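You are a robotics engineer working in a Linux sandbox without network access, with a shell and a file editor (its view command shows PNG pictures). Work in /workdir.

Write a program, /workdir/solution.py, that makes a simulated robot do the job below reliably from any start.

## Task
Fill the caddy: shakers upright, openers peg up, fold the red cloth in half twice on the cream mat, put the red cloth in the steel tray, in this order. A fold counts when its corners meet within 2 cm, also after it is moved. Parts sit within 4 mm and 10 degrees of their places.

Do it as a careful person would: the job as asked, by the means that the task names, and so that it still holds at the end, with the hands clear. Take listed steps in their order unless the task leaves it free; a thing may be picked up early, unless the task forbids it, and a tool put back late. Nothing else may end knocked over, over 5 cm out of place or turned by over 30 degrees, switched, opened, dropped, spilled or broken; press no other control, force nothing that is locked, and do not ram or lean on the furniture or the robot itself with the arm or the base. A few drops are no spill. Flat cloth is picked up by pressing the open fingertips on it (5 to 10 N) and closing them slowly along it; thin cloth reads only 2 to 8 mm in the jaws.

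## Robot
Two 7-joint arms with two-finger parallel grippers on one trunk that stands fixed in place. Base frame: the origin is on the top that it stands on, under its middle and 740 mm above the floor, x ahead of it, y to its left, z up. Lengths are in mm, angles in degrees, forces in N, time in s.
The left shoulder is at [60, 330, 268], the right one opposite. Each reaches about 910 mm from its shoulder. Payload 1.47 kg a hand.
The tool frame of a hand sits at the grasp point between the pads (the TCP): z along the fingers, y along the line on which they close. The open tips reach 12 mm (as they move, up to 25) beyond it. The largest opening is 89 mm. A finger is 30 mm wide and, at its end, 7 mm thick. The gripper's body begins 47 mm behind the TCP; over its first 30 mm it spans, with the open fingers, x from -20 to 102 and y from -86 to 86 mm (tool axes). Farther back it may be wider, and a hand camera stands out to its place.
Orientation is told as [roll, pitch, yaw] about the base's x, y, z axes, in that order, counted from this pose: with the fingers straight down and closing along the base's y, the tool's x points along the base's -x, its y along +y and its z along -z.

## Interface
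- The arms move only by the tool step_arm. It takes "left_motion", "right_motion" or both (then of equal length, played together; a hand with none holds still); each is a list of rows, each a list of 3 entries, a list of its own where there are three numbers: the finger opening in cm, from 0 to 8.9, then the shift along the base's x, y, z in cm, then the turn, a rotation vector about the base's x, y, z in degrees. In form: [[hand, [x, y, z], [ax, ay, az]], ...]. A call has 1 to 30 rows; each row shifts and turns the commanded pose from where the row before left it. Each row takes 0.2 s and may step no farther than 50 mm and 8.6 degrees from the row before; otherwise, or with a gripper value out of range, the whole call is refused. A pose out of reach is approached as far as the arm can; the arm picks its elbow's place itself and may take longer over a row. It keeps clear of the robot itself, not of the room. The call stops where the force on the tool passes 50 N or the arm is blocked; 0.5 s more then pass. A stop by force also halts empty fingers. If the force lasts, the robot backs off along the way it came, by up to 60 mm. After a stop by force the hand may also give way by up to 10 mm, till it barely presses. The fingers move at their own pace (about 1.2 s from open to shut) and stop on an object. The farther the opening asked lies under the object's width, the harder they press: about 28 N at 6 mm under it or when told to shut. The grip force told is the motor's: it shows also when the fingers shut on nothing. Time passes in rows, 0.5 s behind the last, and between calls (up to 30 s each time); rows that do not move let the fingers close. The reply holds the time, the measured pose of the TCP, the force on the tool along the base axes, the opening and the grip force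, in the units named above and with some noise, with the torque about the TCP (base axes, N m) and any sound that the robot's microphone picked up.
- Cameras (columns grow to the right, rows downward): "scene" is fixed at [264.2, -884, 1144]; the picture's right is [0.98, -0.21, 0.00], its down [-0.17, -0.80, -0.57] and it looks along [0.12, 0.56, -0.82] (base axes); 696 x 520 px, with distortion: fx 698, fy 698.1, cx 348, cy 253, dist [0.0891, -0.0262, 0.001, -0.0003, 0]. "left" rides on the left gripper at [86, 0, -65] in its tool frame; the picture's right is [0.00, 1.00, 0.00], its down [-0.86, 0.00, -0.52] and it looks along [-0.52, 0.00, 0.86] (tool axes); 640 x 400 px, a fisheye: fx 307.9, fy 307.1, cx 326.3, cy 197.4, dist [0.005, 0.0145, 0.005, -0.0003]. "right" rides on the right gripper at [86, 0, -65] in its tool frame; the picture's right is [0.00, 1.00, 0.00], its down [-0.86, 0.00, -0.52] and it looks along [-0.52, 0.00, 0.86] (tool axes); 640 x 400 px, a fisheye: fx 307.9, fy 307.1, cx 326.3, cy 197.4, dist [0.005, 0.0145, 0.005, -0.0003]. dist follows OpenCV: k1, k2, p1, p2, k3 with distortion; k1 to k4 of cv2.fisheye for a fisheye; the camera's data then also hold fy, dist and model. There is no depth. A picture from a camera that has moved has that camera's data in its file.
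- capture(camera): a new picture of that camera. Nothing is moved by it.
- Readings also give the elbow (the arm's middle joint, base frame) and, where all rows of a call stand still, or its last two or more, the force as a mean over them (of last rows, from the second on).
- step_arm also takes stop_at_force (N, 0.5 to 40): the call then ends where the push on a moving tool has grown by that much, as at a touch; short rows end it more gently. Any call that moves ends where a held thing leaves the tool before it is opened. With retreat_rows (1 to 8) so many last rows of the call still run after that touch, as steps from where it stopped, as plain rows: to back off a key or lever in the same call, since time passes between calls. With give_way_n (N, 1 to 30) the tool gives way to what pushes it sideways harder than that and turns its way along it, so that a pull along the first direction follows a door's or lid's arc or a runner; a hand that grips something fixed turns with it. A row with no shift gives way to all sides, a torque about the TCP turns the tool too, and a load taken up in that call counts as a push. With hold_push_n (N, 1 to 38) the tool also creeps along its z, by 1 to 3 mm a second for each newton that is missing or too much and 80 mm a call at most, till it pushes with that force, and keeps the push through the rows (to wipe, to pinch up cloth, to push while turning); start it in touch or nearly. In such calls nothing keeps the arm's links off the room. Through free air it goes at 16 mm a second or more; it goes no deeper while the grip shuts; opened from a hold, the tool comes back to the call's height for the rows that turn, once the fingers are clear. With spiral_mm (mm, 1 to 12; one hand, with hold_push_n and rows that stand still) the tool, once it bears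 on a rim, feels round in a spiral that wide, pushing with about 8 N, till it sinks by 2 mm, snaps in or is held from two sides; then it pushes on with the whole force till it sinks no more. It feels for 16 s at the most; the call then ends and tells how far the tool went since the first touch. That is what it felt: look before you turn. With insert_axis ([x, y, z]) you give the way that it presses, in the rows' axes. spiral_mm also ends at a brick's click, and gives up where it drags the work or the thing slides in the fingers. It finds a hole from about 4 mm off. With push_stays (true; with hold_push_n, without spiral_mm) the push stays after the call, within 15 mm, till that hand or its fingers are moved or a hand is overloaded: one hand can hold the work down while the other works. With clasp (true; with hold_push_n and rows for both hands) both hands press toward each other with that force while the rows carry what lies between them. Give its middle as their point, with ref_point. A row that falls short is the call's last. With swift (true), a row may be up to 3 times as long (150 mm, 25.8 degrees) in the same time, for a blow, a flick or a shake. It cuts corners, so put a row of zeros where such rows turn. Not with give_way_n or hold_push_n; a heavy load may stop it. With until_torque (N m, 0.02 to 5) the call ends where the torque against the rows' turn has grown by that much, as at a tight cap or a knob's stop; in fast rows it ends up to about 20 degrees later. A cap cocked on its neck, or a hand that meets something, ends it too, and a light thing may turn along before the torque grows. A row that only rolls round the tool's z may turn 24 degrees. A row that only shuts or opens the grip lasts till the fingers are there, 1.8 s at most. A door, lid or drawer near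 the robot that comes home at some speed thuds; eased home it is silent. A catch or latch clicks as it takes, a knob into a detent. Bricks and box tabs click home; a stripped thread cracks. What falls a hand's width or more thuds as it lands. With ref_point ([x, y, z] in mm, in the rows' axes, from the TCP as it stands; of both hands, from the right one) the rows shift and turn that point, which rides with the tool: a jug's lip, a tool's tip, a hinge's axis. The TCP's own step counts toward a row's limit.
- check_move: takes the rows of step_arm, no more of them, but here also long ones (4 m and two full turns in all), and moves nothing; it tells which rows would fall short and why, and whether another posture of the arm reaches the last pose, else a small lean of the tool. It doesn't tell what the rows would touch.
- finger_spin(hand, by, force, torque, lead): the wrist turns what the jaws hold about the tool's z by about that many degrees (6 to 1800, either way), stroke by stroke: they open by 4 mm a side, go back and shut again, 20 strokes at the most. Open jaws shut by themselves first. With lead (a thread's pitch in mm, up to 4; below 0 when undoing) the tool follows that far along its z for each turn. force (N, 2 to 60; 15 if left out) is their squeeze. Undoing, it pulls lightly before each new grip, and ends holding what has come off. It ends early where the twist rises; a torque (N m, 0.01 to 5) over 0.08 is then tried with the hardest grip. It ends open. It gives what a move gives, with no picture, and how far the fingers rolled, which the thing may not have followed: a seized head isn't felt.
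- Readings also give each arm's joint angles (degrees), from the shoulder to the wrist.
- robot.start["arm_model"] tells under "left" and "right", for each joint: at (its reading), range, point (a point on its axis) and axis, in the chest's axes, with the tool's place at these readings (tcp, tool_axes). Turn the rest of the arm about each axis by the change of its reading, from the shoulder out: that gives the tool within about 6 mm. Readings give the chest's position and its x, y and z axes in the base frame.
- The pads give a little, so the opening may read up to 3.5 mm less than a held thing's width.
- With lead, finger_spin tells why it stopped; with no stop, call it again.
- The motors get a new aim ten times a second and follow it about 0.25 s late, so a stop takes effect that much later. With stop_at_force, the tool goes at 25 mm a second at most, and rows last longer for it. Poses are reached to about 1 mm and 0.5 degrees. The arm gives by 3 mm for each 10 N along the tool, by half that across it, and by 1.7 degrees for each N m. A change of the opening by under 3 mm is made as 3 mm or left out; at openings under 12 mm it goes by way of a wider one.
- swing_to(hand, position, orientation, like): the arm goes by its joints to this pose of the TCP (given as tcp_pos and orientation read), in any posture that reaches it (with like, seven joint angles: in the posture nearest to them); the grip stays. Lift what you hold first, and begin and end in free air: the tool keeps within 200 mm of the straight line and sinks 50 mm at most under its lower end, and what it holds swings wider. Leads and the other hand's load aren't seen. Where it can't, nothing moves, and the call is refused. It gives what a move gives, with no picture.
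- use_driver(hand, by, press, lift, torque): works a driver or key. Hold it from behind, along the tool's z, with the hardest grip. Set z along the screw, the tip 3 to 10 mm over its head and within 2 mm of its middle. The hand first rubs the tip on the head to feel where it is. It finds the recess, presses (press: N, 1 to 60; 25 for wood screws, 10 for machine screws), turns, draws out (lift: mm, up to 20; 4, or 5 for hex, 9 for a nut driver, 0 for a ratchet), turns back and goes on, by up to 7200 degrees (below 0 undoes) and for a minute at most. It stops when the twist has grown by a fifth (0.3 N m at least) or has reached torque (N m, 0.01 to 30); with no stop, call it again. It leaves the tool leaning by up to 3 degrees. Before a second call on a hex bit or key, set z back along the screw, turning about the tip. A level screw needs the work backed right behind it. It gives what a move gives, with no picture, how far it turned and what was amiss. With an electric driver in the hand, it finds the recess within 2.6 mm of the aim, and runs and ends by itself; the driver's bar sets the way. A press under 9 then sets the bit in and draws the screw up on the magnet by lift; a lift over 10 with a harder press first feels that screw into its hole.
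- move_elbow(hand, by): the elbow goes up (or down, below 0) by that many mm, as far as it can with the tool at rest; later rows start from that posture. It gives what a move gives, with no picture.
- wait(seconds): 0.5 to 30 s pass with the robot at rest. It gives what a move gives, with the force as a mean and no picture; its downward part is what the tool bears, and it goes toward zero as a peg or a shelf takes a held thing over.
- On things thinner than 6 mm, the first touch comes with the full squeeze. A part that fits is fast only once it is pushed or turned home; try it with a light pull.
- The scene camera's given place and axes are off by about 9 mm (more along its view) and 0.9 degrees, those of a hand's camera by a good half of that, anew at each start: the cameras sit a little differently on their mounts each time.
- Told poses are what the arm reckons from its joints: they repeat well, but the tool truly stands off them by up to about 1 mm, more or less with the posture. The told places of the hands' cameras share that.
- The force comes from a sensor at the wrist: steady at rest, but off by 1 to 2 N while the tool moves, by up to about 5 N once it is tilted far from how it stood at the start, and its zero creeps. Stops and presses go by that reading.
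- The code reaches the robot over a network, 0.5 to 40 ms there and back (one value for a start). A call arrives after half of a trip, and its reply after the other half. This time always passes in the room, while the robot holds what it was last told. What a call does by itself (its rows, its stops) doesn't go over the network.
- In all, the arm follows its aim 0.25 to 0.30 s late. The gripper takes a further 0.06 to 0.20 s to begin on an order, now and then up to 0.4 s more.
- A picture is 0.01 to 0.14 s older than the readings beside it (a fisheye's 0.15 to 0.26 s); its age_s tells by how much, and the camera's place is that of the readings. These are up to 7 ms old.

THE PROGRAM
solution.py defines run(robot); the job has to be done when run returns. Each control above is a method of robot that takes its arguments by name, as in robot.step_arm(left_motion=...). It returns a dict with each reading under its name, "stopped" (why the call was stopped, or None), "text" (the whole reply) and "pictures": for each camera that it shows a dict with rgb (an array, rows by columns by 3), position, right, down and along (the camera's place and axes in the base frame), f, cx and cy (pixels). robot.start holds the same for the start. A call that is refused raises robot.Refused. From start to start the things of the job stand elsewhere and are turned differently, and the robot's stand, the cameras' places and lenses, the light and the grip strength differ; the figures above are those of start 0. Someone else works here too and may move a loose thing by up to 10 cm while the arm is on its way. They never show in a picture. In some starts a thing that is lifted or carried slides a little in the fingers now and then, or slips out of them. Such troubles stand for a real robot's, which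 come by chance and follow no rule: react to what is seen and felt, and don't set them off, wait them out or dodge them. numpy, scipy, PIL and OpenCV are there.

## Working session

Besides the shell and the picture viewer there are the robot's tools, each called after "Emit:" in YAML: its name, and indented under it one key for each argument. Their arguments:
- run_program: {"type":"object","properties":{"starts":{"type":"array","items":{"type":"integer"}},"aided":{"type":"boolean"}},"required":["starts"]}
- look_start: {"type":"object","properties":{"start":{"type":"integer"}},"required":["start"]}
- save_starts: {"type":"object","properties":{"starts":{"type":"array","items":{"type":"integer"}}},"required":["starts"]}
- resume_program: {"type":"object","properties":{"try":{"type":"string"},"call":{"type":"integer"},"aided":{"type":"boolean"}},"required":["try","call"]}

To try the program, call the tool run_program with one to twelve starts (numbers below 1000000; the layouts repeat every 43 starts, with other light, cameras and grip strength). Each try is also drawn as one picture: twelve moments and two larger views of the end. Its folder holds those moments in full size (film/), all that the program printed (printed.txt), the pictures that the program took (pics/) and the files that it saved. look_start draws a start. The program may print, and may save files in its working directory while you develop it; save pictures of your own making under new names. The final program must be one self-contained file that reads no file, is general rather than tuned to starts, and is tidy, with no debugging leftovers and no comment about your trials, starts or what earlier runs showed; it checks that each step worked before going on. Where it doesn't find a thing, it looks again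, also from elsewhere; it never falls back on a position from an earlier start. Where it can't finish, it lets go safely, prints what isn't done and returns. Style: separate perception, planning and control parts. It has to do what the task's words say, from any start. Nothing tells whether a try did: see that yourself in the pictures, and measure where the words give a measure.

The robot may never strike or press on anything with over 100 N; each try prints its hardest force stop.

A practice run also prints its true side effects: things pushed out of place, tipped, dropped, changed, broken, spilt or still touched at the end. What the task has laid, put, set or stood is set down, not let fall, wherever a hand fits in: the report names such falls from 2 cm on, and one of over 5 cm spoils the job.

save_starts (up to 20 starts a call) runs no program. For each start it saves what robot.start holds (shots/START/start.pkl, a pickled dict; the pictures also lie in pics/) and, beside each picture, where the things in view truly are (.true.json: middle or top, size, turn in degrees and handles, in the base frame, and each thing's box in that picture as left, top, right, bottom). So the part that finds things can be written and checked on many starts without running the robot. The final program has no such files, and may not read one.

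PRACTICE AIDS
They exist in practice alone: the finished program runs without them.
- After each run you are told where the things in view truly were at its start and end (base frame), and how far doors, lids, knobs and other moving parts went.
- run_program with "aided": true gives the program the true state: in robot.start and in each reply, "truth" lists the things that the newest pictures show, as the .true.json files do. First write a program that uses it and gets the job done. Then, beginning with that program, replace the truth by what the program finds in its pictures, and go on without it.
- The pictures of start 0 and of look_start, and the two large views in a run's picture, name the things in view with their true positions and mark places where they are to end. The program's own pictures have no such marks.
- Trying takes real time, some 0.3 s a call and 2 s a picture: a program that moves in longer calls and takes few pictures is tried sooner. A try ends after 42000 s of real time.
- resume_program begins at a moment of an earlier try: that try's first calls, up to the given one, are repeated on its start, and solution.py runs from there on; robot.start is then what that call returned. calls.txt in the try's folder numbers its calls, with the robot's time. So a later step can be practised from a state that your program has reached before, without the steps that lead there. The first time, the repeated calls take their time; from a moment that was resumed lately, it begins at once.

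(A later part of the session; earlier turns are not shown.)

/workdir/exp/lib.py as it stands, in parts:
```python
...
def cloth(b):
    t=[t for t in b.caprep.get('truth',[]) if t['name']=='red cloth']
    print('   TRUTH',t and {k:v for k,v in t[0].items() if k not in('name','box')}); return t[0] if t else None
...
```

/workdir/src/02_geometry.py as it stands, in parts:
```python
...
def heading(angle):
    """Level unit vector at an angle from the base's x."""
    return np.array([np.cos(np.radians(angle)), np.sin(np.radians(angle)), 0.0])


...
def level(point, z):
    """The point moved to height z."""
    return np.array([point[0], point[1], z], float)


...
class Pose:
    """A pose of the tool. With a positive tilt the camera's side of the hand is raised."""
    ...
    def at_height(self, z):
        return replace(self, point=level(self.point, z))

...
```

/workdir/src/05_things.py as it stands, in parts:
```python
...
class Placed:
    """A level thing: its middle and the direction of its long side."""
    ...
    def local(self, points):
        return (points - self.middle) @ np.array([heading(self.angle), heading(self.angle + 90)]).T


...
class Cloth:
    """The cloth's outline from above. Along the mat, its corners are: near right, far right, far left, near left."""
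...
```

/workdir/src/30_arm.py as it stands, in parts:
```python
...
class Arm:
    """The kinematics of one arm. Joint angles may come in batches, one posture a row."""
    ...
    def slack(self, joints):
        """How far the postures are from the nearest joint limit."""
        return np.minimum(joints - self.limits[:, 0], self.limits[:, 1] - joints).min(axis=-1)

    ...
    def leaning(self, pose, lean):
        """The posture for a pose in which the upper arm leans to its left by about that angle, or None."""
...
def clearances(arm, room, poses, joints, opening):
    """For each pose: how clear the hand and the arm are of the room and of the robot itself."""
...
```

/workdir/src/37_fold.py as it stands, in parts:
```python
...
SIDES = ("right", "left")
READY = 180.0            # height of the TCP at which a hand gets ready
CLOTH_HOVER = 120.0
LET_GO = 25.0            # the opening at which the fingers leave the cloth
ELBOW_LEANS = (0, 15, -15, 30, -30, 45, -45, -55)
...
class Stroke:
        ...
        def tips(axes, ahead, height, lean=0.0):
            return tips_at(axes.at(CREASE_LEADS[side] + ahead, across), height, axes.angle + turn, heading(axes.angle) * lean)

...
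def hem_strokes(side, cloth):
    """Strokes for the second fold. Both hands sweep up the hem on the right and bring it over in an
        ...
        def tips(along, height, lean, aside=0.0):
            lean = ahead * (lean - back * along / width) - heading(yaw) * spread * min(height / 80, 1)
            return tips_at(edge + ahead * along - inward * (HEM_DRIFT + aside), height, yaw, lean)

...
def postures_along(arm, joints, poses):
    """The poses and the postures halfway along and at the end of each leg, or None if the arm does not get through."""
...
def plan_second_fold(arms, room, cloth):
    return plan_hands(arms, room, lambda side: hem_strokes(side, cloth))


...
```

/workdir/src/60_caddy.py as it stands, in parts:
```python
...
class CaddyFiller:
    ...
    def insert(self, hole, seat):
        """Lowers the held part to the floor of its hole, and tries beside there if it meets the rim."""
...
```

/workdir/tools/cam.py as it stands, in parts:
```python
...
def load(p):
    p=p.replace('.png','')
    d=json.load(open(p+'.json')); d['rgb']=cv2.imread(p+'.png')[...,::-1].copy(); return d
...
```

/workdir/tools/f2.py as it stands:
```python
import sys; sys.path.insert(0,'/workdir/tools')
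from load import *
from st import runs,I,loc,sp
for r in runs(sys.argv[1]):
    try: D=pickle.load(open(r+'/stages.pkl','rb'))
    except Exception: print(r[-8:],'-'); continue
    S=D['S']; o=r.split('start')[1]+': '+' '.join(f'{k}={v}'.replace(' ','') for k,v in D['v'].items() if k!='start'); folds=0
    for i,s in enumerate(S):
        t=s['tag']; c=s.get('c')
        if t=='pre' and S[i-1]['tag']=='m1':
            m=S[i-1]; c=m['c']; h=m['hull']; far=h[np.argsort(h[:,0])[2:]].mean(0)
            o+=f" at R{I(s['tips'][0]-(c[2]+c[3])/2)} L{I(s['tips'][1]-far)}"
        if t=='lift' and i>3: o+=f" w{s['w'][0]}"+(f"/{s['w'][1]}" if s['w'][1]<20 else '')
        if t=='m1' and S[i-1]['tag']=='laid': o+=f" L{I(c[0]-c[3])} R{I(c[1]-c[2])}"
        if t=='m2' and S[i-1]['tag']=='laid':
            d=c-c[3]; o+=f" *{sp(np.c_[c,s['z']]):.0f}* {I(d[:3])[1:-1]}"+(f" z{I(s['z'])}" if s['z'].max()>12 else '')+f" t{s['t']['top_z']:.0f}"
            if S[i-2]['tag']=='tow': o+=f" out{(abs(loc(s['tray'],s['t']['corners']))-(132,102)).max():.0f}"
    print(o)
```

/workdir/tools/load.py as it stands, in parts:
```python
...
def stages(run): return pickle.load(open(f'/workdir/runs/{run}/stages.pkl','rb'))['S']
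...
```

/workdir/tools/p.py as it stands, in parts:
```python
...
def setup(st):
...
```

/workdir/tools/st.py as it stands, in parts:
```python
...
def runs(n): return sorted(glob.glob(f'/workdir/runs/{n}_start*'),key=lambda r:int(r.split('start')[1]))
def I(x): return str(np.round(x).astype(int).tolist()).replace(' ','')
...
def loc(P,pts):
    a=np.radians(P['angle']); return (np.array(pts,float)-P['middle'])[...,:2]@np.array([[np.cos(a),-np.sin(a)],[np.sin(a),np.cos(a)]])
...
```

```bash
cd /workdir; cat src/35_plan.py src/02_geometry.py
```

```text
# ---------------------------------------------------------------- planning: ways, looks and parts

HOVER = 165.0            # height of the TCP from which a part is measured and approached
ENTRY = 12.0             # height of a carried part's foot over the caddy before it goes in
SWINGS = (0.0, 25.0, -25.0)
WIDE_SWINGS = (*SWINGS, 55.0, -55.0)


def ranked(arm, room, poses, opening, costs, least_gap=1.0, swing=0.0):
    """The usable poses as (cost, pose, joints), with tight places and strained postures last."""
    joints, slack = arm.postures(poses, swing)
    gaps = clearances(arm, room, poses, joints, opening)
    strain = np.maximum(25 - slack, 0) / 8 + np.maximum(20 - abs(joints[:, 5]), 0) / 5 + abs(swing) / 25
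    costs = np.array(costs) + strain + abs(joints[:, 4]) / 60 + abs(joints[:, 6]) / 200 + np.maximum(16 - gaps, 0) / 3
    return [(costs[i], arm.wound(poses[i], joints[i]), joints[i]) for i in np.argsort(costs)
            if slack[i] > 4 and gaps[i] >= least_gap]


def passable(arm, room, joints, way, opening, least_gap=1.0):
    """The posture at the end of a way that the arm can follow without touching anything, or None."""
    path = arm.follow(joints, way)
    if len(path) == len(way) and clearances(arm, room, way, path, opening).min() >= least_gap:
        return path[-1]
    return None


def plan_travel(arm, room, start, joints, goal, opening):
    """A way through the free air to a pose: up, round the shoulder and down. None if there is none."""
    for inward, rise in itertools.product((0, 60), (0, 60, 130)):
        ends = [pose.at_height(max(pose.point[2], HOVER + rise)) for pose in (start, goal)]
        way = straight(start, ends[0]) + arm.arc(*ends, inward) + straight(ends[1], goal)
        postures, slack = arm.postures(way)
        if passable(arm, room, joints, way, opening) is not None or (
                slack.min() > 2 and abs(np.diff(postures, axis=0)).max() < 60
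                and clearances(arm, room, way, postures, opening).min() >= 1.0):
            return way
    return None


def plan_looks(arm, room, target, distance, yaws, aims):
    """Poses from which the camera sees the target, best from straight above. By the aims it may
    look past the target, which brings that out of the way of the fingers."""
    poses, costs = [], []
    for yaw, lean in itertools.product(yaws, (0, 15, 30, 45)):
        place = target + distance * (np.cos(np.radians(lean)) * UP - np.sin(np.radians(lean)) * heading(yaw))
        for aim in aims:
            pose = Pose(place, yaw, CAMERA_LEAN - lean - aim).carrying(CAMERA, place)
            if pose.point[2] >= HOVER - 25:
                poses.append(pose)
                costs.append(lean / 12 + aim / 40)
    return [choice[1:] for choice in ranked(arm, room, poses, WIDEST, costs, 15.0)] if poses else []


@dataclass(frozen=True)
class Transfer:
    """How a part gets to its goal. `joints` is the posture over the grip."""
    grip: Pose
    joints: np.ndarray
    opening: float
    seat: Pose           # with the part at its goal


def grip_on(part, yaw, tilt):
    """The pose that grips an upright part by its upper half, or a lying one near its head."""
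    kind, reach = part.kind, tip_reach(2 * part.kind.radius)
    pose = Pose(part.foot, yaw, tilt)
    if part.upright:
        return pose.carrying(UP * (reach - 13), part.foot + UP * (kind.length - 21))
    # The fingers' lowest corner ends under the part's axis, and the corner nearest to its foot
    # far enough from the foot to stay above the caddy.
    corners = np.array([[x, 0.0, reach] for x in (-FINGER_HALF_WIDTH, FINGER_HALF_WIDTH)]) @ pose.axes.T
    along = CADDY_TOP - CADDY_FLOOR + 1.5 - (corners @ part.axis).min()
    return pose.moved(part.axis * along - UP * (min(kind.radius - 2, 12.0) + corners[:, 2].min()))


def grip_choices(part, goal):
    """Ways to hold a part, as (cost, tilt and yaws at the grip, tilt and yaws at the goal)."""
    any_yaw, angle = np.arange(0, 360, 10), bearing(part.axis)
    if part.upright:
        return [(abs(tilt) / 12, tilt, any_yaw, tilt, any_yaw) for tilt in (0, -12, -22, -32, 15)]
    if goal.upright:
        return ([(abs(tilt + 25) / 10, tilt, [angle + 180], tilt + 90, any_yaw) for tilt in (-15, -20, -25, -30)]
                + [(3.0, tilt, [angle], tilt - 90, any_yaw) for tilt in (55, 62)])
    return [(abs(tilt) / 12, tilt, [angle + turn], tilt, [bearing(goal.axis) + turn])
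            for tilt in (0, -20, -30, 20, 40, 55) for turn in (0, 180)]


def plan_carry(arm, room, load, start, joints, goal):
    """The lowest clear way on which the hand brings its load to a pose, and the posture there; or None."""
    for rise in (0, 20, 45, 75, 110):
        ends = [pose.at_height(max(start.point[2], goal.point[2]) + rise) for pose in (start, goal)]
        across = arm.arc(*ends)
        if room.gaps(placed_balls([ends[0], *across], part_balls(load))).min() >= ENTRY - 3:
            way = straight(start, ends[0], 25.0) + across + straight(ends[1], goal, 25.0)
            path = arm.follow(joints, way)
            if len(path) < len(way):
                break
            if clearances(arm, room, way, path, 2 * load.kind.radius).min() >= 1.0:
                return way, path[-1]
    return None


def entry_of(seat):
    return seat.moved(UP * (CADDY_TOP - CADDY_FLOOR + ENTRY))


def sightings(arm, room, load, seat):
    """Poses near a seat from which the camera sees the load's hole past the load, the best first."""
    rim = ring(level(seat.to_base(load.foot), CADDY_TOP), load.kind.radius + 5, 8)
    poses, costs = [], []
    shifts = np.arange(-120.0, 121.0, 20.0)
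    for x, y, rise in itertools.product(shifts, shifts, (0.0, 54.0)):
        pose = entry_of(seat).moved([x, y, rise])
        eye, held = pose.to_base(CAMERA), load.carried_by(pose)
        right, down, along = ((rim - eye) @ pose.axes @ CAMERA_AXES).T
        if ((abs(right) < 0.8 * along).all() and (abs(down / along + 0.2) < 0.4).all()
                and not hidden(eye, rim, [held, *room.seated]).any() and room.gaps(part_balls(held)) > ENTRY - 3):
            poses.append(pose)
            costs.append(np.linalg.norm((rim.mean(axis=0) - eye)[:2]) / 20 + np.hypot(x, y) / 80 + rise / 25
                         + max(25 - room.inland(held.foot), 0) / 20)
    found = [choice for swing in SWINGS if poses
             for choice in ranked(arm, room, poses, 2 * load.kind.radius, costs, swing=swing)[:2]]
    return [pose for _, pose, _ in sorted(found, key=lambda choice: choice[0]) if abs(pose.yaw - seat.yaw) < 1]


def plan_sighting(arm, room, load, start, joints, seat):
    """The way to a sighting from which the hand gets on to the seat, or None."""
    for pose in sightings(arm, room, load, seat)[:3]:
        there = plan_carry(arm, room, load, start, joints, pose)
        if there is not None and plan_lowering(arm, room, load, pose, there[1], seat) is not None:
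            return there[0]
    return None


def plan_lowering(arm, room, load, start, joints, seat):
    """The way to just over a seat to which the hand can then go straight down, or None."""
    way, posture = plan_carry(arm, room, load, start, joints, entry_of(seat)) or (None, None)
    if way is None or passable(arm, room, posture, straight(way[-1], seat), 2 * load.kind.radius) is None:
        return None
    return way


def plan_seats(arm, room, goal, foot, tilt, yaws):
    """Poses, as (cost, pose), that hold a part at its goal; `foot` is its foot in the tool frame."""
    turn = room.caddy.angle if goal.upright else 0.0
    seats = [Pose(goal.foot, yaw + turn, tilt).carrying(foot, goal.foot) for yaw in yaws]
    found = {}
    for swing in SWINGS:
        for cost, seat, _ in ranked(arm, room, seats, 2 * goal.kind.radius + 10, [0] * len(seats), swing=swing):
            found.setdefault(round(seat.yaw), (cost, seat))
    return sorted(found.values(), key=lambda choice: choice[0])[:10]


def plan_grips(arm, room, part, tilt, yaws):
    """Grips to which the open hand can go straight down, as (cost, transfer without a seat, posture at the grip)."""
    opening = 2 * part.kind.radius + (24 if part.upright else 10)
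    grips = [grip_on(part, yaw, tilt) for yaw in yaws]
    for swing in WIDE_SWINGS:
        for cost, grip, _ in ranked(arm, room, grips, opening, [0] * len(grips), swing=swing)[:6]:
            hover = grip.at_height(HOVER)
            (joints,), (slack,) = arm.postures([hover], swing)
            if slack > 4 and abs(arm.wound(hover, joints).yaw - hover.yaw) < 1:
                lowered = passable(arm, room, joints, [hover, *straight(hover, grip, 25.0)], opening)
                if lowered is not None:
                    yield cost + max(12 - abs(lowered[5]), 0) / 3, Transfer(grip, joints, opening, None), lowered


def plan_transfer(arm, room, part, goal):
    """The best way to bring a part to a goal in the caddy or on the table, or None."""
    others = room.without(part)
    plan_way = plan_sighting if goal.in_caddy else plan_lowering
    pairs = []
    for cost, tilt, yaws, seat_tilt, seat_yaws in grip_choices(part, goal):
        starts = list(itertools.islice(plan_grips(arm, others, part, tilt, yaws), 6))
        if starts:
            ends = plan_seats(arm, others, goal, starts[0][1].grip.to_tool(part.foot), seat_tilt, seat_yaws)
            pairs += [(cost + a + b + abs(start.grip.yaw - seat.yaw) / 150, replace(start, seat=seat), posture)
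                      for (a, start, posture), (b, seat) in itertools.product(starts, ends)]
    for _, transfer, posture in sorted(pairs, key=lambda pair: pair[0])[:40]:
        if plan_way(arm, others, part.held_in(transfer.grip), transfer.grip, posture, transfer.seat) is not None:
            return transfer
    return None


def plan_shunt(arm, room, part, goal):
    """A way to move an awkward part to a free place from which it can reach its goal, or None."""
    others = room.without(part)
    if not any(next(plan_grips(arm, others, part, tilt, yaws), None) for _, tilt, yaws, *_ in grip_choices(part, part)):
        return None
    moved = []
    for place in Grid(room.caddy.at(0), (500, 500), 35.0, room.caddy.angle).points.reshape(-1, 3):
        away = heading(bearing(place - arm.shoulder))
        moved.append(Part(part.kind, level(place, 0), UP) if part.upright else
                     Part(part.kind, level(place, part.kind.radius) - away * part.kind.length / 2, away))
    moved.sort(key=lambda there: np.linalg.norm(there.middle - part.middle) / 3
               + abs(np.linalg.norm(level(there.middle - arm.shoulder, 0)) - 360))
    for there in itertools.islice(filter(others.bare, moved), 10):
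        transfer = plan_transfer(arm, room, part, there)
        if transfer is not None and plan_transfer(arm, others, there, goal) is not None:
            return there, transfer
    return None


# ---------------------------------------------------------------- geometry

def heading(angle):
    """Level unit vector at an angle from the base's x."""
    return np.array([np.cos(np.radians(angle)), np.sin(np.radians(angle)), 0.0])


def bearing(vector):
    return np.degrees(np.arctan2(vector[1], vector[0]))


def unit(vector):
    return vector / np.linalg.norm(vector, axis=-1, keepdims=True)


def level(point, z):
    """The point moved to height z."""
    return np.array([point[0], point[1], z], float)


def ring(middle, radius, count):
    return middle + radius * np.array([heading(360 * k / count) for k in range(count)])


def wrap(angle):
    return (angle + 180.0) % 360.0 - 180.0


@dataclass(frozen=True)
class Pose:
    """A pose of the tool. With a positive tilt the camera's side of the hand is raised."""
    point: np.ndarray
    yaw: float
    tilt: float = 0.0
    roll: float = 0.0

    @property
    def axes(self):
        turn = Rotation.from_euler("xyz", [self.roll, self.tilt, self.yaw], degrees=True)
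        return turn.as_matrix() @ np.diag([-1.0, 1.0, -1.0])

    def moved(self, shift):
        return replace(self, point=self.point + shift)

    def at_height(self, z):
        return replace(self, point=level(self.point, z))

    def carrying(self, tool_point, place):
        """The same orientation, with a point of the tool frame at the given place."""
        return replace(self, point=place - self.axes @ tool_point)

    def to_base(self, tool_points):
        return tool_points @ self.axes.T + self.point

    def to_tool(self, points):
        return (points - self.point) @ self.axes

    def towards(self, other, share):
        ends = [(p.point, p.yaw, p.tilt, p.roll) for p in (self, other)]
        return Pose(*(a + share * (b - a) for a, b in zip(*ends)))

    def turn_to(self, other):
        return Rotation.from_matrix(other.axes @ self.axes.T).as_rotvec(degrees=True)
```

```bash
cd /workdir; cat > tools/why2.py <<'E'
import sys,time; sys.path.insert(0,'/workdir/tools')
from load import *
import load, p
def why(arm, room, stroke, elbow_lean, aside):
    start, joints = stroke.start, arm.leaning(stroke.start, elbow_lean)
    if joints is None or arm.slack(joints) < 4: return 'start'
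    ready = Pose(level(start.point + aside, READY), start.yaw + arm.sense * (joints[6] - np.clip(joints[6], -100, 100)))
    back = postures_along(arm, joints, [start, start.at_height(CLOTH_HOVER), ready])
    if back is None: return 'back'
    P=[start, *stroke.carry, *stroke.lay, *stroke.leave]
    for k in range(2,len(P)+1):
        if postures_along(arm,joints,P[:k]) is None: return f'leg{k-1}'
    on=postures_along(arm,joints,P)
    way, path = back[0][::-1] + on[0], np.array(back[1][::-1] + on[1])
    if abs(path[0, 2]) > 90: path[:, :3] = path[:, :3] * (1, -1, 1) + np.copysign(180, path[0, 2]) * np.array([1, 0, -1])
    sl=np.minimum(path - arm.limits[:, 0], arm.limits[:, 1] - path); g=clearances(arm, room, way, path, LET_GO)
    return f's{sl.min():.0f}j{sl.min(0).argmin()}@{sl.min(1).argmin()} g{g.min():.0f}@{g.argmin()}'
if __name__=='__main__':
  for run in sys.argv[1:]:
    st=int(run.split('start')[1]); start,room,cloth,c=p.setup(st%43); start=pickle.load(open(f'shots/{st}/start.pkl','rb')); arms={s:Arm(start,s) for s in SIDES}
    S=stages(run); m=[s for s in S if s['tag']=='m1'][-1]; cloth=Cloth(m['seen_cloth']); room.mat=Placed(**m['mat'])
    print(run,room.mat.local(cloth.corners).round().tolist(),plan_second_fold(arms,room,cloth)[1])
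    for side,turn in zip(SIDES,(-90,90)):
        for s in hem_strokes(side,cloth): print(' ',side,[why(arms[side],room,s,l,heading(room.mat.angle + turn) * 60) for l in ELBOW_LEANS])
E
python3 tools/why2.py 030_start6 030_start29 030_start41
```

```text
030_start6 [[-39.0, -141.0], [152.0, -147.0], [142.0, 141.0], [-51.0, 141.0]] inf
  right ['s12j6@3 g43@17', 'start', 's-24j0@17 g43@17', 'leg1', 's-21j0@17 g43@17', 'leg2', 's-17j0@17 g43@17', 's-15j0@17 g43@17']
  right ['s12j6@3 g41@17', 'start', 's21j6@3 g26@15', 'leg1', 's-22j0@17 g41@17', 'leg2', 's-18j0@17 g41@17', 's-15j0@17 g41@17']
  left ['back', 'back', 'back', 'back', 'back', 'back', 'back', 'back']
  left ['back', 'back', 'back', 'back', 'back', 'back', 'back', 'back']
  left ['back', 'back', 'back', 'back', 'back', 'back', 'back', 'back']
030_start29 [[-55.0, -146.0], [136.0, -145.0], [114.0, 142.0], [-81.0, 136.0]] inf
  right ['start', 'leg1', 's22j6@19 g38@17', 'leg3', 's-13j0@17 g43@17', 'leg3', 's-8j0@17 g43@17', 's-5j0@17 g43@17']
  right ['start', 'leg1', 's23j6@3 g41@17', 'leg3', 's26j6@19 g41@17', 'leg3', 's-10j0@17 g41@17', 's-6j0@17 g41@17']
  left ['start', 'start', 'start', 'start', 'start', 'start', 'start', 'start']
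  left ['start', 'start', 'start', 'start', 'start', 'start', 'start', 'start']
  left ['start', 'start', 'start', 'start', 'start', 'start', 'start', 'start']
030_start41 [[-74.0, -138.0], [112.0, -147.0], [110.0, 143.0], [-84.0, 144.0]] inf
  right ['s8j6@3 g43@17', 'leg1', 's25j6@19 g33@17', 'leg2', 'leg5', 'leg3', 'leg6', 'leg6']
  right ['s8j6@3 g41@17', 'leg1', 's25j3@4 g41@17', 'leg2', 's26j3@5 g41@17', 'leg3', 'leg5', 'leg6']
  left ['start', 'start', 'start', 'start', 'start', 'start', 'start', 'start']
  left ['start', 'start', 'start', 'start', 'start', 'start', 'start', 'start']
  left ['start', 'start', 'start', 'start', 'start', 'start', 'start', 'start']
```

```bash
cd /workdir; cat > tools/m1.py <<'E'
import sys; sys.path.insert(0,'/workdir/tools')
from load import *
from st import runs,I,loc
for n in sys.argv[1:]:
  for r in runs(n):
    try: D=pickle.load(open(r+'/stages.pkl','rb'))
    except Exception: continue
    S=D['S']; k=[i for i,s in enumerate(S) if s['tag']=='m1' and S[i-1]['tag']=='laid']
    if not k: continue
    m=S[k[0]]; la=S[k[0]-1]; tips=np.array(la['tips']); c=loc(m['mat'],m['seen_cloth']); pl=tips[:,0].mean()
    pred=np.array([[pl+20-191.5,-131.5],[pl+20,-131.5],[pl+20,151.5],[pl+20-191.5,151.5]])
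    print(r[-11:],round(pl),I(c-pred),{k:v for k,v in D['v'].items() if k in('END1','SINK','CREASE_LEANS')})
E
python3 tools/m1.py 029 030
```

```text
029_start43 121 [[-6,4],[-6,-10],[-1,-8],[-2,5]] {'END1': (22, 30, 14, 30)}
029_start44 61 [[-2,4],[-2,-10],[3,-5],[2,5]] {'END1': (22, 40, 16, 40)}
029_start46 120 [[9,5],[9,-9],[11,1],[9,5]] {'END1': (45, 15, 40, 15)}
029_start47 180 [[6,7],[6,-9],[13,-4],[13,6]] {'END1': (45, 15, 40, 15)}
029_start48 120 [[4,4],[4,-10],[8,-4],[6,5]] {'END1': (45, 30, 40, 30)}
029_start49 61 [[-4,5],[-4,-11],[4,-4],[1,7]] {'END1': (30, 40, 25, 40)}
029_start50 180 [[-6,4],[-5,-12],[2,-5],[-1,6]] {}
029_start55 151 [[13,3],[12,-12],[18,-5],[16,2]] {'END1': (60, 15, 55, 15)}
029_start56 180 [[16,11],[16,-10],[23,-3],[20,6]] {'END1': (60, 5, 55, 5)}
029_start57 121 [[14,4],[15,-9],[20,-4],[17,4]] {'END1': (60, 30, 55, 30)}
/030_start6 121 [[11,-10],[11,-16],[1,-10],[-1,-11]] {'SINK': 5, 'CREASE_LEANS': (30, 15)}
/030_start8 121 [[6,-8],[3,-16],[0,-10],[-2,-9]] {'SINK': 6.5}
030_start11 121 [[17,-2],[17,-14],[13,-7],[12,-2]] {'SINK': 5, 'CREASE_LEANS': (30, 15)}
030_start15 121 [[21,-1],[19,-14],[19,-6],[18,-3]] {'SINK': 6.5}
030_start16 120 [[-5,4],[-5,-11],[1,-6],[-1,6]] {'CREASE_LEANS': (30, 15)}
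030_start17 121 [[8,-6],[4,-15],[-1,-6],[-3,-7]] {'SINK': 6.5}
030_start18 121 [[11,7],[12,-14],[21,-3],[24,6]] {'SINK': 5, 'CREASE_LEANS': (30, 15)}
030_start21 122 [[13,-1],[10,-14],[10,-3],[8,-1]] {'SINK': 5, 'CREASE_LEANS': (30, 15)}
030_start29 91 [[25,-14],[25,-14],[3,-9],[0,-16]] {'SINK': 6.5}
030_start30 121 [[-7,3],[-6,-11],[-1,-8],[-2,4]] {'CREASE_LEANS': (30, 15)}
030_start35 121 [[8,-7],[2,-15],[-1,-9],[-2,-7]] {'SINK': 6.5}
030_start41 91 [[6,-7],[2,-16],[-1,-8],[-3,-7]] {'SINK': 6.5}
```

```bash
cd /workdir; cp -r src exp/src_030; cat tools/ed.py; grep -n 'print(\|note(' src/*.py | cut -c1-150; cat src/25_find.py | sed -n '225,364p'
```

```text
import os
def sub(f,old,new):
    f=next(p for p in (f'/workdir/src/{f}',f'/workdir/src/{f}.py',f'/workdir/{f}',f) if os.path.isfile(p))
    s=open(f).read(); assert s.count(old)==1,(f,s.count(old),old[:60]); open(f,'w').write(s.replace(old,new))
src/50_scout.py:68:                print(f"A look was left out: {failure}")
src/50_scout.py:121:        print("  check", round(share, 2), sorted(room.filled), len(pictures))
src/50_scout.py:129:        print("  tray", room.tray.middle.round(1), round(room.tray.angle, 1))
src/50_scout.py:137:            print(f"A look was left out: {failure}")
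src/60_caddy.py:33:                print("! A part is not in its hole: looking for it.")
src/60_caddy.py:35:                print(f"! Looking again, because {failure}.")
src/60_caddy.py:76:            print("  seen", part.kind.name, part.foot.round(1), seen and (seen.foot.round(1), round(float(bearing(seen.axis) - bear
src/60_caddy.py:107:        print("  again", round(score, 2), (seen.middle - part.middle).round(1))
src/60_caddy.py:138:            print("  caddy", caddy.middle.round(1), round(caddy.angle, 1), "share", round(share, 2), "shift", (seated(caddy, hole)
src/60_caddy.py:156:                print("  inserted", hole, (rig.pose("right").point - seat.point).round(1))
src/60_caddy.py:158:            print("! rim", hole, along, across, (rig.pose("right").point - seat.point).round(1))
src/70_cloth.py:36:        print("  cloth", len(pictures), self.room.mat.local(self.cloth.corners).round(1).tolist(), self.cloth.sides.round(1).tolist
src/70_cloth.py:44:                print(f"! Trying again, because {failure}.")
src/70_cloth.py:79:        print("  shift", None if shift is None else shift.round(1))
src/70_cloth.py:83:        self.note("pre")
src/70_cloth.py:86:        self.note("lift")
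src/70_cloth.py:99:        self.note("laid")
src/70_cloth.py:103:            self.note("open")
src/70_cloth.py:105:            self.note("pat")
src/70_cloth.py:128:                print(f"! The hands take another way back, because {failure}.")
src/70_cloth.py:138:        self.note("top")
src/70_cloth.py:150:        self.note("top", shift=shift)
src/70_cloth.py:163:        self.note("tow", packet=packet, breadth=breadth, stripes=0)
src/70_cloth.py:166:    def note(self, tag, **values):
src/90_run.py:10:        print(f"Not done: {what}, because {failure}.")
src/90_run.py:21:        print(f"Not done: the whole job, because {failure}.")
src/90_run.py:27:        print("Done: the caddy is filled and the cloth lies folded in the tray.")
        scores[np.linalg.norm(grid.points - grid.points[cells[-1]], axis=2) < 30] = 0
    return cells


def find_parts(pictures, kind, floor, middle=PARTS_MIDDLE, size=PARTS_SIZE):
    """The parts of this kind that the pictures show, the surest first.
    floor(points) tells the height on which a part would rest there."""
    grid = Grid(level(middle, 0), size, 2.5)
    near_table = ndimage.uniform_filter(mean_share(pictures, ["table", "cloth"], grid.points), 55) > 0.15
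    grid.points[..., 2] = floor(grid.points)
    lying, angles = lying_scores(pictures, kind, grid)
    guesses = []
    for cell in peaks(lying * near_table, grid, 4):
        for axis in (heading(angles[cell]), -heading(angles[cell])):
            guesses.append(Part(kind, grid.points[cell] + UP * kind.radius - axis * kind.body / 2, axis))
    if kind is not OPENER:
        standing = shaker_scores(pictures, kind, grid) * near_table * (grid.points[..., 2] < CADDY_TOP)
        guesses += [Part(kind, grid.points[cell], UP) for cell in peaks(standing, grid, 3)]
    fits = [fit_part(pictures, guess, (4.0, 2.0)) for guess in guesses]
    # From one side a standing shaker looks like a lying one, so the lying one has to fit better.
    fits = [(part, score * (1.0 if part.upright or kind is OPENER else 0.85)) for part, score in fits]
    found = []
    for part, score in sorted(fits, key=lambda fit: -fit[1]):
        if score > 0.55 and all(np.linalg.norm(part.middle - other.middle) > kind.radius + 14 for other in found):
            found.append(part)
    return found


def fit_cap(picture, kind, top, reach=14.0):
    """The middle of a shaker's cap near `top`, from its nine holes, and how well they match."""
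    spacing = 0.36 * kind.radius
    grid = Grid(top, (2 * reach + 4 * spacing,) * 2, 0.3)
    view = picture.sample(picture.brightness, grid.points)
    if np.isnan(view).mean() > 0.3:
        return top, 0.0
    view = np.nan_to_num(view - np.nanmean(view)).astype(np.float32)
    view -= cv2.GaussianBlur(view, (0, 0), spacing * 0.6 / grid.pitch)
    near = np.linalg.norm(grid.points - top, axis=2) <= reach
    found = []
    for angle in range(0, 90, 5):
        along, across = kernel_axes(1.95 * spacing, grid.pitch, angle)
        disc = np.hypot(along, across) <= 1.95 * spacing
        holes = sum(np.exp(-((along - i * spacing) ** 2 + (across - j * spacing) ** 2) / 2.6)
                    for i, j in itertools.product((-1, 0, 1), repeat=2))
        kernel = disc * (holes[disc].mean() - holes)
        spread = correlate(view ** 2, disc) - correlate(view, disc) ** 2 / disc.sum()
        scores = correlate(view, kernel) / np.sqrt(np.maximum(spread, 1e-2) * (kernel ** 2).sum())
        found.append(peak(np.where(near, scores, -1.0)))
    cell, score = max(found, key=lambda item: item[1])
    return grid.place(cell), score


def measure_part(pictures, part):
    """A part measured from close by, or None if the pictures do not show it well.
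    A shaker is told by the holes in its cap, and by its outline only from several sides."""
    outline, agreement = fit_part(pictures, part, (4.0, 2.0, 1.0, 0.5))
    if part.upright:
        top, score = fit_cap(pictures[-1], part.kind, part.foot + UP * CAP_HOLES_HEIGHT)
        foot = level(top, part.foot[2])
        if score > 0.6 or (score > 0.4 and agreement > 0.5 and np.linalg.norm(foot - outline.foot) < 3):
            return replace(part, foot=foot)
    return outline if agreement > 0.65 and (len(pictures) > 1 or not part.upright) else None


def filled_holes(pictures, caddy):
    """The holes in which any of the pictures from above shows their parts."""
    filled = set()
    for hole in range(len(HOLES)):
        part = seated(caddy, hole)
        top = ring(part.foot + UP * part.kind.length, 0.65 * part.kind.head_radius, 16)
        if any(mean_share([picture], [part.kind.head_colour], top).mean() > 0.5 for picture in pictures):
            filled.add(hole)
    return frozenset(filled)


def cloth_mask(pictures, grid):
    """The cells of a grid that the cloth covers, its white stripes included."""
    red = (mean_share(pictures, ["cloth"], grid.points) > 0.5).astype(np.uint8)
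    red = cv2.morphologyEx(red, cv2.MORPH_OPEN, np.ones((int(4 / grid.pitch) | 1,) * 2, np.uint8))
    bridge = cv2.getStructuringElement(cv2.MORPH_ELLIPSE, (int(30 / grid.pitch) | 1,) * 2)
    labels, count = ndimage.label(cv2.morphologyEx(red, cv2.MORPH_CLOSE, bridge))
    if not count:
        return np.zeros_like(red, bool)
    return ndimage.binary_fill_holes(labels == 1 + np.argmax(np.bincount(labels.ravel())[1:]))


def find_wall(pictures, mat):
    """The table's end behind the mat, where the wall stands; its angle points into the wall."""
    ahead = Placed(level(mat.middle, 0), mat.angle)
    distances = np.arange(MAT_SIZE[0] / 2 + 20, 900, 4.0)
    lanes = ahead.at(*np.meshgrid(distances, np.linspace(-100, 100, 9)))
    green = np.median(mean_share(pictures, ["table"], lanes), axis=0) > 0.4
    return Placed(ahead.at(distances[np.argmax(np.cumsum(green - 0.5))]), mat.angle)


def outermost(points, direction):
    return points[np.argsort(points @ heading(direction))[-12:]].mean(axis=0) + heading(direction) * 2


def find_cloth(pictures, near, angle):
    """The cloth near a place, at that place's height, or None if the pictures do not show all of
    its corners. These are counted from the side that runs about along `angle`."""
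    grid = Grid(near, (640, 640), 1.0)
    points = grid.points[cloth_mask(pictures, grid)]
    if len(points) < 5000:
        return None
    angle += wrap(4 * (cv2.minAreaRect(points[:, :2].astype(np.float32))[2] - angle)) / 4
    corners = np.array([outermost(points, angle + turn) for turn in (-135, -45, 45, 135)])
    round_corners = np.concatenate([ring(corner, 10.0, 8) for corner in corners])
    return Cloth(corners) if (mean_share(pictures, COLOURS, round_corners) > 0).all() else None


def find_cloth_corner(picture, near, direction):
    """The cloth's corner that points in a direction, if it is in view near a place; else None."""
    grid = Grid(near, (130, 130), 1.0, direction - 45)
    points = grid.points[cloth_mask([picture], grid)]
    if len(points) < 1500:
        return None
    corner = outermost(points, direction)
    in_view = np.isfinite(picture.share(["cloth"], ring(corner, 10.0, 8))).all()
    return corner if in_view and np.linalg.norm(corner - near) < 35 else None


def cloth_shift(picture, cloth, corners):
    """How far these corners of the cloth lie from where they were; None if the picture shows none of them near there."""
    course = bearing(cloth.corners[1] - cloth.corners[0])
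    seen = {k: find_cloth_corner(picture, cloth.corners[k], course - 135 + 90 * k) for k in corners}
    shifts = [corner - cloth.corners[k] for k, corner in seen.items() if corner is not None]
    return np.mean(shifts, axis=0) if shifts else None


def edge_distance(picture, point, direction):
    """How far from a point the cloth's straight edge lies that faces roughly in a direction; None if it is not in view."""
    grid = Grid(point + heading(direction) * 80, (260, 340), 1.0, direction)
    inside, in_view = cloth_mask([picture], grid), np.isfinite(picture.share(["cloth"], grid.points))
    outline = grid.points[inside & ~ndimage.binary_erosion(inside) & ndimage.binary_erosion(in_view, iterations=3)]
    distances = np.arange(70.0, 160.0)
    spans = (outline - point) @ np.array([heading(direction + turn) for turn in range(-35, 36)]).T
    votes = np.array([np.clip(4 - abs(spans - distance), 0, 3).sum(axis=0).max() for distance in distances])
    return distances[votes.argmax()] if votes.max() > 150 else None
```

```bash
cd /workdir; python3 tools/f2.py 029; python3 tools/f2.py 028 2>/dev/null | cut -c1-260; cat tools/f4.py
```

```text
43: END1=(22,30,14,30) L[-7,6] R[-5,3] at R[19,-126] L[-11,-131] w7.2/2.3 w3.5 *20* [-5,5],[-12,15],[-6,3] z[7,10,18,5] t29 out-20
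44: END1=(22,40,16,40) L[-9,3] R[-6,3] at R[18,-129] L[-9,-133] w6.6/2.1 w6.6 *23* [-8,3],[-11,-3],[6,-10] z[6,14,19,5] t32 out-10
45: END1=(35,30,30,30)
46: END1=(45,15,40,15) L[-14,4] R[-11,4] at R[15,-128] L[-6,-134] w6.8/2.8 w4.0 *22* [-9,5],[-16,14],[-8,3] z[6,10,17,5] t28 out-10
47: END1=(45,15,40,15) L[-13,4] R[-11,3] at R[10,-128] L[-11,-132] w6.9/2.3 w3.2 *19* [-10,4],[-11,13],[5,5] z[6,14,18,5] t35 out-18
48: END1=(45,30,40,30) L[-12,3] R[-5,4] at R[17,-131] L[-9,-134] w2.7/2.4 w3.6/2.4 w12.1/2.0 w4.4 *43* [-25,-4],[-37,-4],[-33,-28] t28 out-21
49: END1=(30,40,25,40) L[-10,3] R[-5,3] at R[14,-130] L[-12,-132] w6.7/2.3 w6.1 *17* [-9,2],[-15,2],[-4,-2] z[6,13,18,5] t42 out1
50:  L[-11,4] R[-6,3] at R[17,-128] L[-10,-133] w7.6/2.5 w6.1 *18* [-10,3],[-13,-3],[-2,-8] z[6,15,19,5] t33 out-1
_start52 -
55: END1=(60,15,55,15) L[-13,5] R[-11,4]
56: END1=(60,5,55,5) L[-15,5] R[-13,4] at R[9,-128] L[-12,-138] w6.3/2.7 w4.5 *24* [-11,4],[-13,16],[6,4] z[6,13,18,5] t34 out-29
57: END1=(60,30,55,30) L[-13,3] R[-8,2] at R[15,-128] L[-10,-132] w6.4/2.4 w6.1 *20* [-10,3],[-9,10],[6,3] z[6,15,18,5] t35 out-21
0: il=171 at R[16,-129] L[-19,-131] w6.8/2.5 w7.2 *21* [-10,4],[-10,-2],[1,-9] z[6,15,19,5] t37 out-1
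1: il=181 at R[18,-127] L[-9,-131] w6.7/2.3 w3.6 *18* [-11,3],[-14,6],[-10,-3] z[6,14,19,5] t25 out-11
2: il=171 PAT1=(25,34,15) L[-11,4] R[-7,3] at R[15,-129] L[-22,-132] w6.8/2.4 w7.7 *19* [-8,5],[-6,0],[4,-4] z[7,17,18,5] t39 out-18
3: il=181 PAT1=(25,34,15) L[-11,4] R[-6,3] at R[13,-129] L[-12,-134] w6.8/2.4 w4.8 *19* [-10,4],[-14,-2],[-3,-11] z[7,15,17,5] t30 out-4
4: il=171 LEFT=(0,40) at R[15,-128] L[-22,-132] w8.1/2.9 w6.8 *18* [-8,6],[-7,6],[5,-1] z[7,13,18,5] t41 out14
5: il=181 LEFT=(0,40) at R[1,-131] L[-7,-130] w2.7/2.4 w3.6/2.1 w3.6/3.6 w13.5/3.6
9: il=161 at R[14,-129] L[-32,-131] w6.7/2.3
12: il=187 PAT1=(32,17,0) at R[15,-128] L[-5,-131] w7.2/2.0 w6.0 *21* [-8,5],[-11,1],[4,-6] z[7,14,20,5] t39 out-2
13: il=171 PAT1=(32,17,0) LEFT=(7,27) at R[16,-128] L[-21,-129] w6.9/2.4 w4.1 *15* [-5,5],[-10,9],[-1,4] z[7,13,17,5] t42 out-2
14: il=181 PAT1=(20,22,0) LEFT=(7,27) at R[16,-131] L[-12,-132] w6.5/2.3 w6.1 *19* [-9,3],[-10,-1],[1,-7] z[7,15,20,5] t42 out-0
22: il=161 PAT1=(32,17,0) LEFT=(0,40) at R[-5,-131] L[-47,-117] w6.9/2.0 w6.4 *34* [-5,-3],[1,26],[8,20] z[29,13,18,6] t39 out48
23: il=171 PAT1=(20,22,0) LEFT=(-30,45) at R[17,-128] L[-19,-131] w1.9/2.4 w4.8/2.9 w4.0 *21* [-4,8],[-16,13],[-13,2] z[6,5,17,5] t27 out-11
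import sys; sys.path.insert(0,'/workdir/tools')
from load import *
from st import runs,I,sp,loc
# per stage: c0-c3 | c1-c2 | c2-c3 (rotated into the packet's axes at the end), z1 z2
for r in runs(sys.argv[1]):
    try: D=pickle.load(open(r+'/stages.pkl','rb'))
    except Exception: continue
    S=D['S']; o=r.split('start')[1]+': '+' '.join(f'{k}={v}'.replace(' ','') for k,v in D['v'].items() if k!='start'); seen=0
    for i,s in enumerate(S):
        t=s['tag']; c=s.get('c')
        if c is None: continue

        if t=='m1': seen=1; o+=f" m1 {I(c[0]-c[3])}{I(c[1]-c[2])}t{s['t']['top_z']:.0f}"
        if t=='lift' and seen==1: o+=f" w{s['w'][0]}/{s['w'][1]} lift{I(c[1]-c[2])}"
        if t in('laid','pat') and seen==1: o+=f" {t}{I(c[1]-c[2])}{I(c[2]-c[3])}"+(f"z{I(s['z'][1:3])}" if t=='pat' else '')
        if t=='m2': seen=2; o+=f" m2 {I(c[0]-c[3])}{I(c[1]-c[2])}{I(c[2]-c[3])}z{I(s['z'][1:3])}*{sp(np.c_[c,s['z']]):.0f}* t{s['t']['top_z']:.0f} s{Cloth(s['seen_cloth']).sides[0,1]:.0f}"
    print(o)
```

```bash
cd /workdir; python3 tools/f4.py 028 | cut -c1-250; echo; python3 tools/f4.py 029 | cut -c1-250; ls exp dev tools; python3 - <<'E'
import pickle
S=pickle.load(open('/workdir/runs/029_start50/stages.pkl','rb'))['S']
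print([s['tag'] for s in S]); print([s for s in S if s['tag']=='m1'][0]['t'])
E
```

```text
0: il=171 m1 [-11,5][-8,2]t19 w6.8/2.5 lift[-8,0] laid[-8,2][-7,-38] pat[-10,6][-6,-3]z[6,7] m2 [-12,4][-11,7][-6,-5]z[14,19]*19* t24 s129 m2 [-10,4][-11,7][1,-9]z[15,19]*21* t37 s127
1: il=181 m1 [-11,4][-6,1]t18 w6.7/2.3 lift[-5,0] laid[-5,2][-7,-34] pat[-9,6][-4,3]z[6,7] m2 [-12,3][-9,6][-5,1]z[15,18]*19* t38 s146 m2 [-11,3][-4,9][-10,-3]z[14,19]*18* t25 s151
2: il=171 PAT1=(25,34,15) m1 [-11,4][-7,3]t20 w6.8/2.4 lift[-8,-1] laid[-8,2][-5,-39] pat[-12,19][1,-20]z[14,24] m2 [-10,5][-7,5][-4,-3]z[15,18]*16* t25 s141 m2 [-8,5][-10,4][4,-4]z[17,18]*19* t39 s131
3: il=181 PAT1=(25,34,15) m1 [-11,4][-6,3]t20 w6.8/2.4 lift[-8,0] laid[-9,2][-8,-42] pat[-9,7][-6,-8]z[7,7] m2 [-11,4][-10,8][-6,-10]z[15,18]*19* t27 s131 m2 [-10,4][-11,9][-3,-11]z[15,17]*19* t30 s128
4: il=171 LEFT=(0,40) m1 [-10,6][-8,3]t19 w8.1/2.9 lift[-8,-1] laid[-8,1][-2,-35] pat[-12,6][5,1]z[7,7] m2 [-8,6][-12,6][5,-1]z[15,17]*18* t28 s137 m2 [-8,6][-12,6][5,-1]z[13,18]*18* t41 s136 m2 [-8,6][-12,6][5,-1]z[13,18]*18* t41 s135 m2 [-8,6][-12,
5: il=181 LEFT=(0,40) m1 [-31,2][-4,-2]t18 w2.7/2.4 lift[-5,35] m2 [-32,-2][-4,10][-32,-277]z[7,5]*279* t24 s280 m2 [-38,-8][-1,-1][-41,-274]z[11,5]*278* t23 s267 m2 [-43,-14][4,-6][-39,-273]z[7,9]*281* t23 s270 m2 [-43,-13][-101,170][59,-175]z[21,33
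9: il=161 m1 [-11,5][-8,4]t19 w6.7/2.3 lift[-10,0] laid[-9,2][-4,-35] pat[-11,9][3,1]z[6,7] m2 [-10,6][-11,11][2,-4]z[17,22]*22* t35 s117
12: il=187 PAT1=(32,17,0) m1 [-9,5][-7,3]t19 w7.2/2.0 lift[-7,0] laid[-7,1][-5,-39] pat[-11,6][-1,-3]z[7,7] m2 [-8,6][-12,8][-1,-6]z[15,19]*19* t29 s141 m2 [-8,5][-15,6][4,-6]z[14,20]*21* t39 s130
13: il=171 PAT1=(32,17,0) LEFT=(7,27) m1 [-12,4][-6,2]t19 w6.9/2.4 lift[-9,-1] laid[-11,2][-3,-34] pat[-13,18][0,-13]z[11,24] m2 [-11,3][-10,1][-4,5]z[13,16]*17* t26 s147 m2 [-5,5][-9,5][-1,4]z[13,17]*15* t42 s123 m2 [-5,5][-9,5][-1,4]z[13,17]*15* t4
14: il=181 PAT1=(20,22,0) LEFT=(7,27) m1 [-10,3][-4,3]t18 w6.5/2.3 lift[-7,0] laid[-7,2][-4,-39] pat[-13,6][3,-1]z[7,7] m2 [-9,5][-13,7][3,-4]z[15,20]*20* t31 s126 m2 [-9,3][-11,6][1,-7]z[15,20]*19* t42 s130
22: il=161 PAT1=(32,17,0) LEFT=(0,40) m1 [-19,5][-3,1]t17 w6.9/2.0 lift[-8,0] laid[-7,4][-20,-38] pat[-3,7][-8,-5]z[5,7] m2 [-19,3][-2,9][14,14]z[11,17]*38* t31 s142 m2 [-5,-3][-7,6][8,20]z[13,18]*34* t39 s136 m2 [-5,-3][-7,6][8,20]z[13,18]*34* t39 s
23: il=171 PAT1=(20,22,0) LEFT=(-30,45) m1 [-10,7][-7,4]t18 w1.9/2.4 lift[-6,27] m2 [-9,5][-9,6][2,-279]z[22,5]*284* t22 s281 m2 [-8,8][-4,8][-12,6]z[5,18]*22* t24 s136 m2 [-4,8][-3,11][-13,2]z[5,17]*21* t27 s146

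43: END1=(22,30,14,30) m1 [-7,6][-5,3]t18 w7.2/2.3 lift[-6,-2] laid[-6,2][-9,-29] pat[-9,6][-6,9]z[4,6] m2 [-8,4][-9,8][-7,6]z[10,19]*22* t35 s156 m2 [-5,5][-6,12][-6,3]z[10,18]*20* t29 s152
44: END1=(22,40,16,40) m1 [-9,3][-6,3]t19 w6.6/2.1 lift[-7,-2] laid[-7,2][-9,-42] pat[-10,7][-3,-6]z[9,7] m2 [-9,4][-11,8][-4,-9]z[14,19]*19* t23 s139 m2 [-8,3][-17,7][6,-10]z[14,19]*23* t32 s134
45: END1=(35,30,30,30) m1 [-383,11][-382,11]t7 m1 [-383,11][-382,11]t7 m1 [-383,11][-382,11]t7 m1 [-383,11][-382,11]t7
46: END1=(45,15,40,15) m1 [-14,4][-11,4]t21 w6.8/2.8 lift[-11,0] laid[-12,2][-6,-30] pat[-12,6][-7,6]z[10,6] m2 [-13,4][-12,8][-8,4]z[12,18]*24* t31 s150 m2 [-9,5][-8,11][-8,3]z[10,17]*22* t28 s151
47: END1=(45,15,40,15) m1 [-13,4][-11,3]t21 w6.9/2.3 lift[-11,0] laid[-11,2][-4,-28] pat[-18,6][4,8]z[8,7] m2 [-14,4][-18,7][4,6]z[14,20]*23* t47 s130 m2 [-10,4][-16,8][5,5]z[14,18]*19* t35 s148
48: END1=(45,30,40,30) m1 [-12,3][-5,4]t20 w2.7/2.4 lift[-6,36] m2 [-17,-4][-1,4][14,-279]z[15,5]*279* t20 s283 m2 [-24,-12][-2,-6][22,-276]z[14,11]*283* t20 s282 m2 [-27,-1][-5,25][-33,-22]z[8,10]*40* t25 s147 m2 [-25,-4][-4,24][-33,-28]z[8,9]*43* t
49: END1=(30,40,25,40) m1 [-10,3][-5,3]t20 w6.7/2.3 lift[-8,0] laid[-9,3][-5,-34] pat[-9,5][-6,3]z[6,7] m2 [-10,4][-9,7][-6,0]z[13,17]*18* t26 s145 m2 [-9,2][-11,4][-4,-2]z[13,18]*17* t42 s160
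50:  m1 [-11,4][-6,3]t19 w7.6/2.5 lift[-7,0] laid[-7,1][-14,-38] pat[-8,6][-9,-1]z[6,7] m2 [-10,6][-8,8][-10,-3]z[15,19]*21* t25 s138 m2 [-10,3][-11,5][-2,-8]z[15,19]*18* t33 s137
55: END1=(60,15,55,15) m1 [-13,5][-11,4]t21 m2 [-13,5][-11,4][-5,-282]z[7,5]*287* t21 s287 m2 [-13,5][-11,4][-5,-282]z[7,5]*287* t21 s286 m2 [-13,5][-11,4][-5,-282]z[7,5]*287* t21 s285 m2 [-13,5][-11,4][-5,-282]z[7,5]*287* t21 s286
56: END1=(60,5,55,5) m1 [-15,5][-13,4]t21 m2 [-14,4][-14,1][-4,-276]z[5,5]*281* t20 s284 m2 [-15,4][-23,10][7,6]z[14,17]*25* t45 s123 m2 [-11,4][-20,13][6,4]z[13,18]*24* t34 s146
57: END1=(60,30,55,30) m1 [-13,3][-8,2]t21 w6.4/2.4 lift[-9,0] laid[-8,1][-8,-33] pat[-13,7][1,4]z[7,7] m2 [-12,5][-13,8][0,2]z[15,19]*19* t25 s140 m2 [-10,3][-15,7][6,3]z[15,18]*20* t35 s130
dev:
_var.py
build.sh
data.py
e10.py
e5.py
e6.py
e7.py
e8.py
e9.py
mock.py
r1.py
r3.py
r4.py
rig0.py
s1.py
spy.py
var.py

exp:
e1.py
e2.py
e3.py
e4.py
lib.py
old2_37_fold.py
old2_70_cloth.py
old3_cloth.py
old3_fold.py
old4_cloth.py
old4_fold.py
old4_r3.py
old5_37_fold.py
old5_70_cloth.py
old5_r3.py
old_37_fold.py
old_70_cloth.py
src_030

tools:
cam.py
clog.py
cm.py
diag.py
ed.py
f1.py
f2.py
f3.py
f4.py
folds.py
gr.py
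hem.py
load.py
m1.py
mk.py
mkvar.py
mont.py
moved.py
p.py
q.py
st.py
summ.py
tow.py
towfit.py
towfit2.py
tr.py
v.sh
why2.py
['m0', 'pre', 'lift', 'top', 'laid', 'm1', 'pre', 'lift', 'top', 'laid', 'open', 'pat', 'm2', 'pre', 'lift', 'tow', 'laid', 'm2']
{'name': 'red cloth', 'centre': [419.0, 48.0, 6.0], 'corners': [[585.0, 9.0, 19.0], [393.0, 211.0, 18.0], [248.0, 87.0, 6.0], [445.0, -116.0, 8.0]], 'top_z': 19.0, 'own_corners': [[248.0, 87.0, 6.0], [445.0, -116.0, 8.0], [451.0, -114.0, 5.0], [259.0, 92.0, 5.0]], 'lies_open': 0.53}
```

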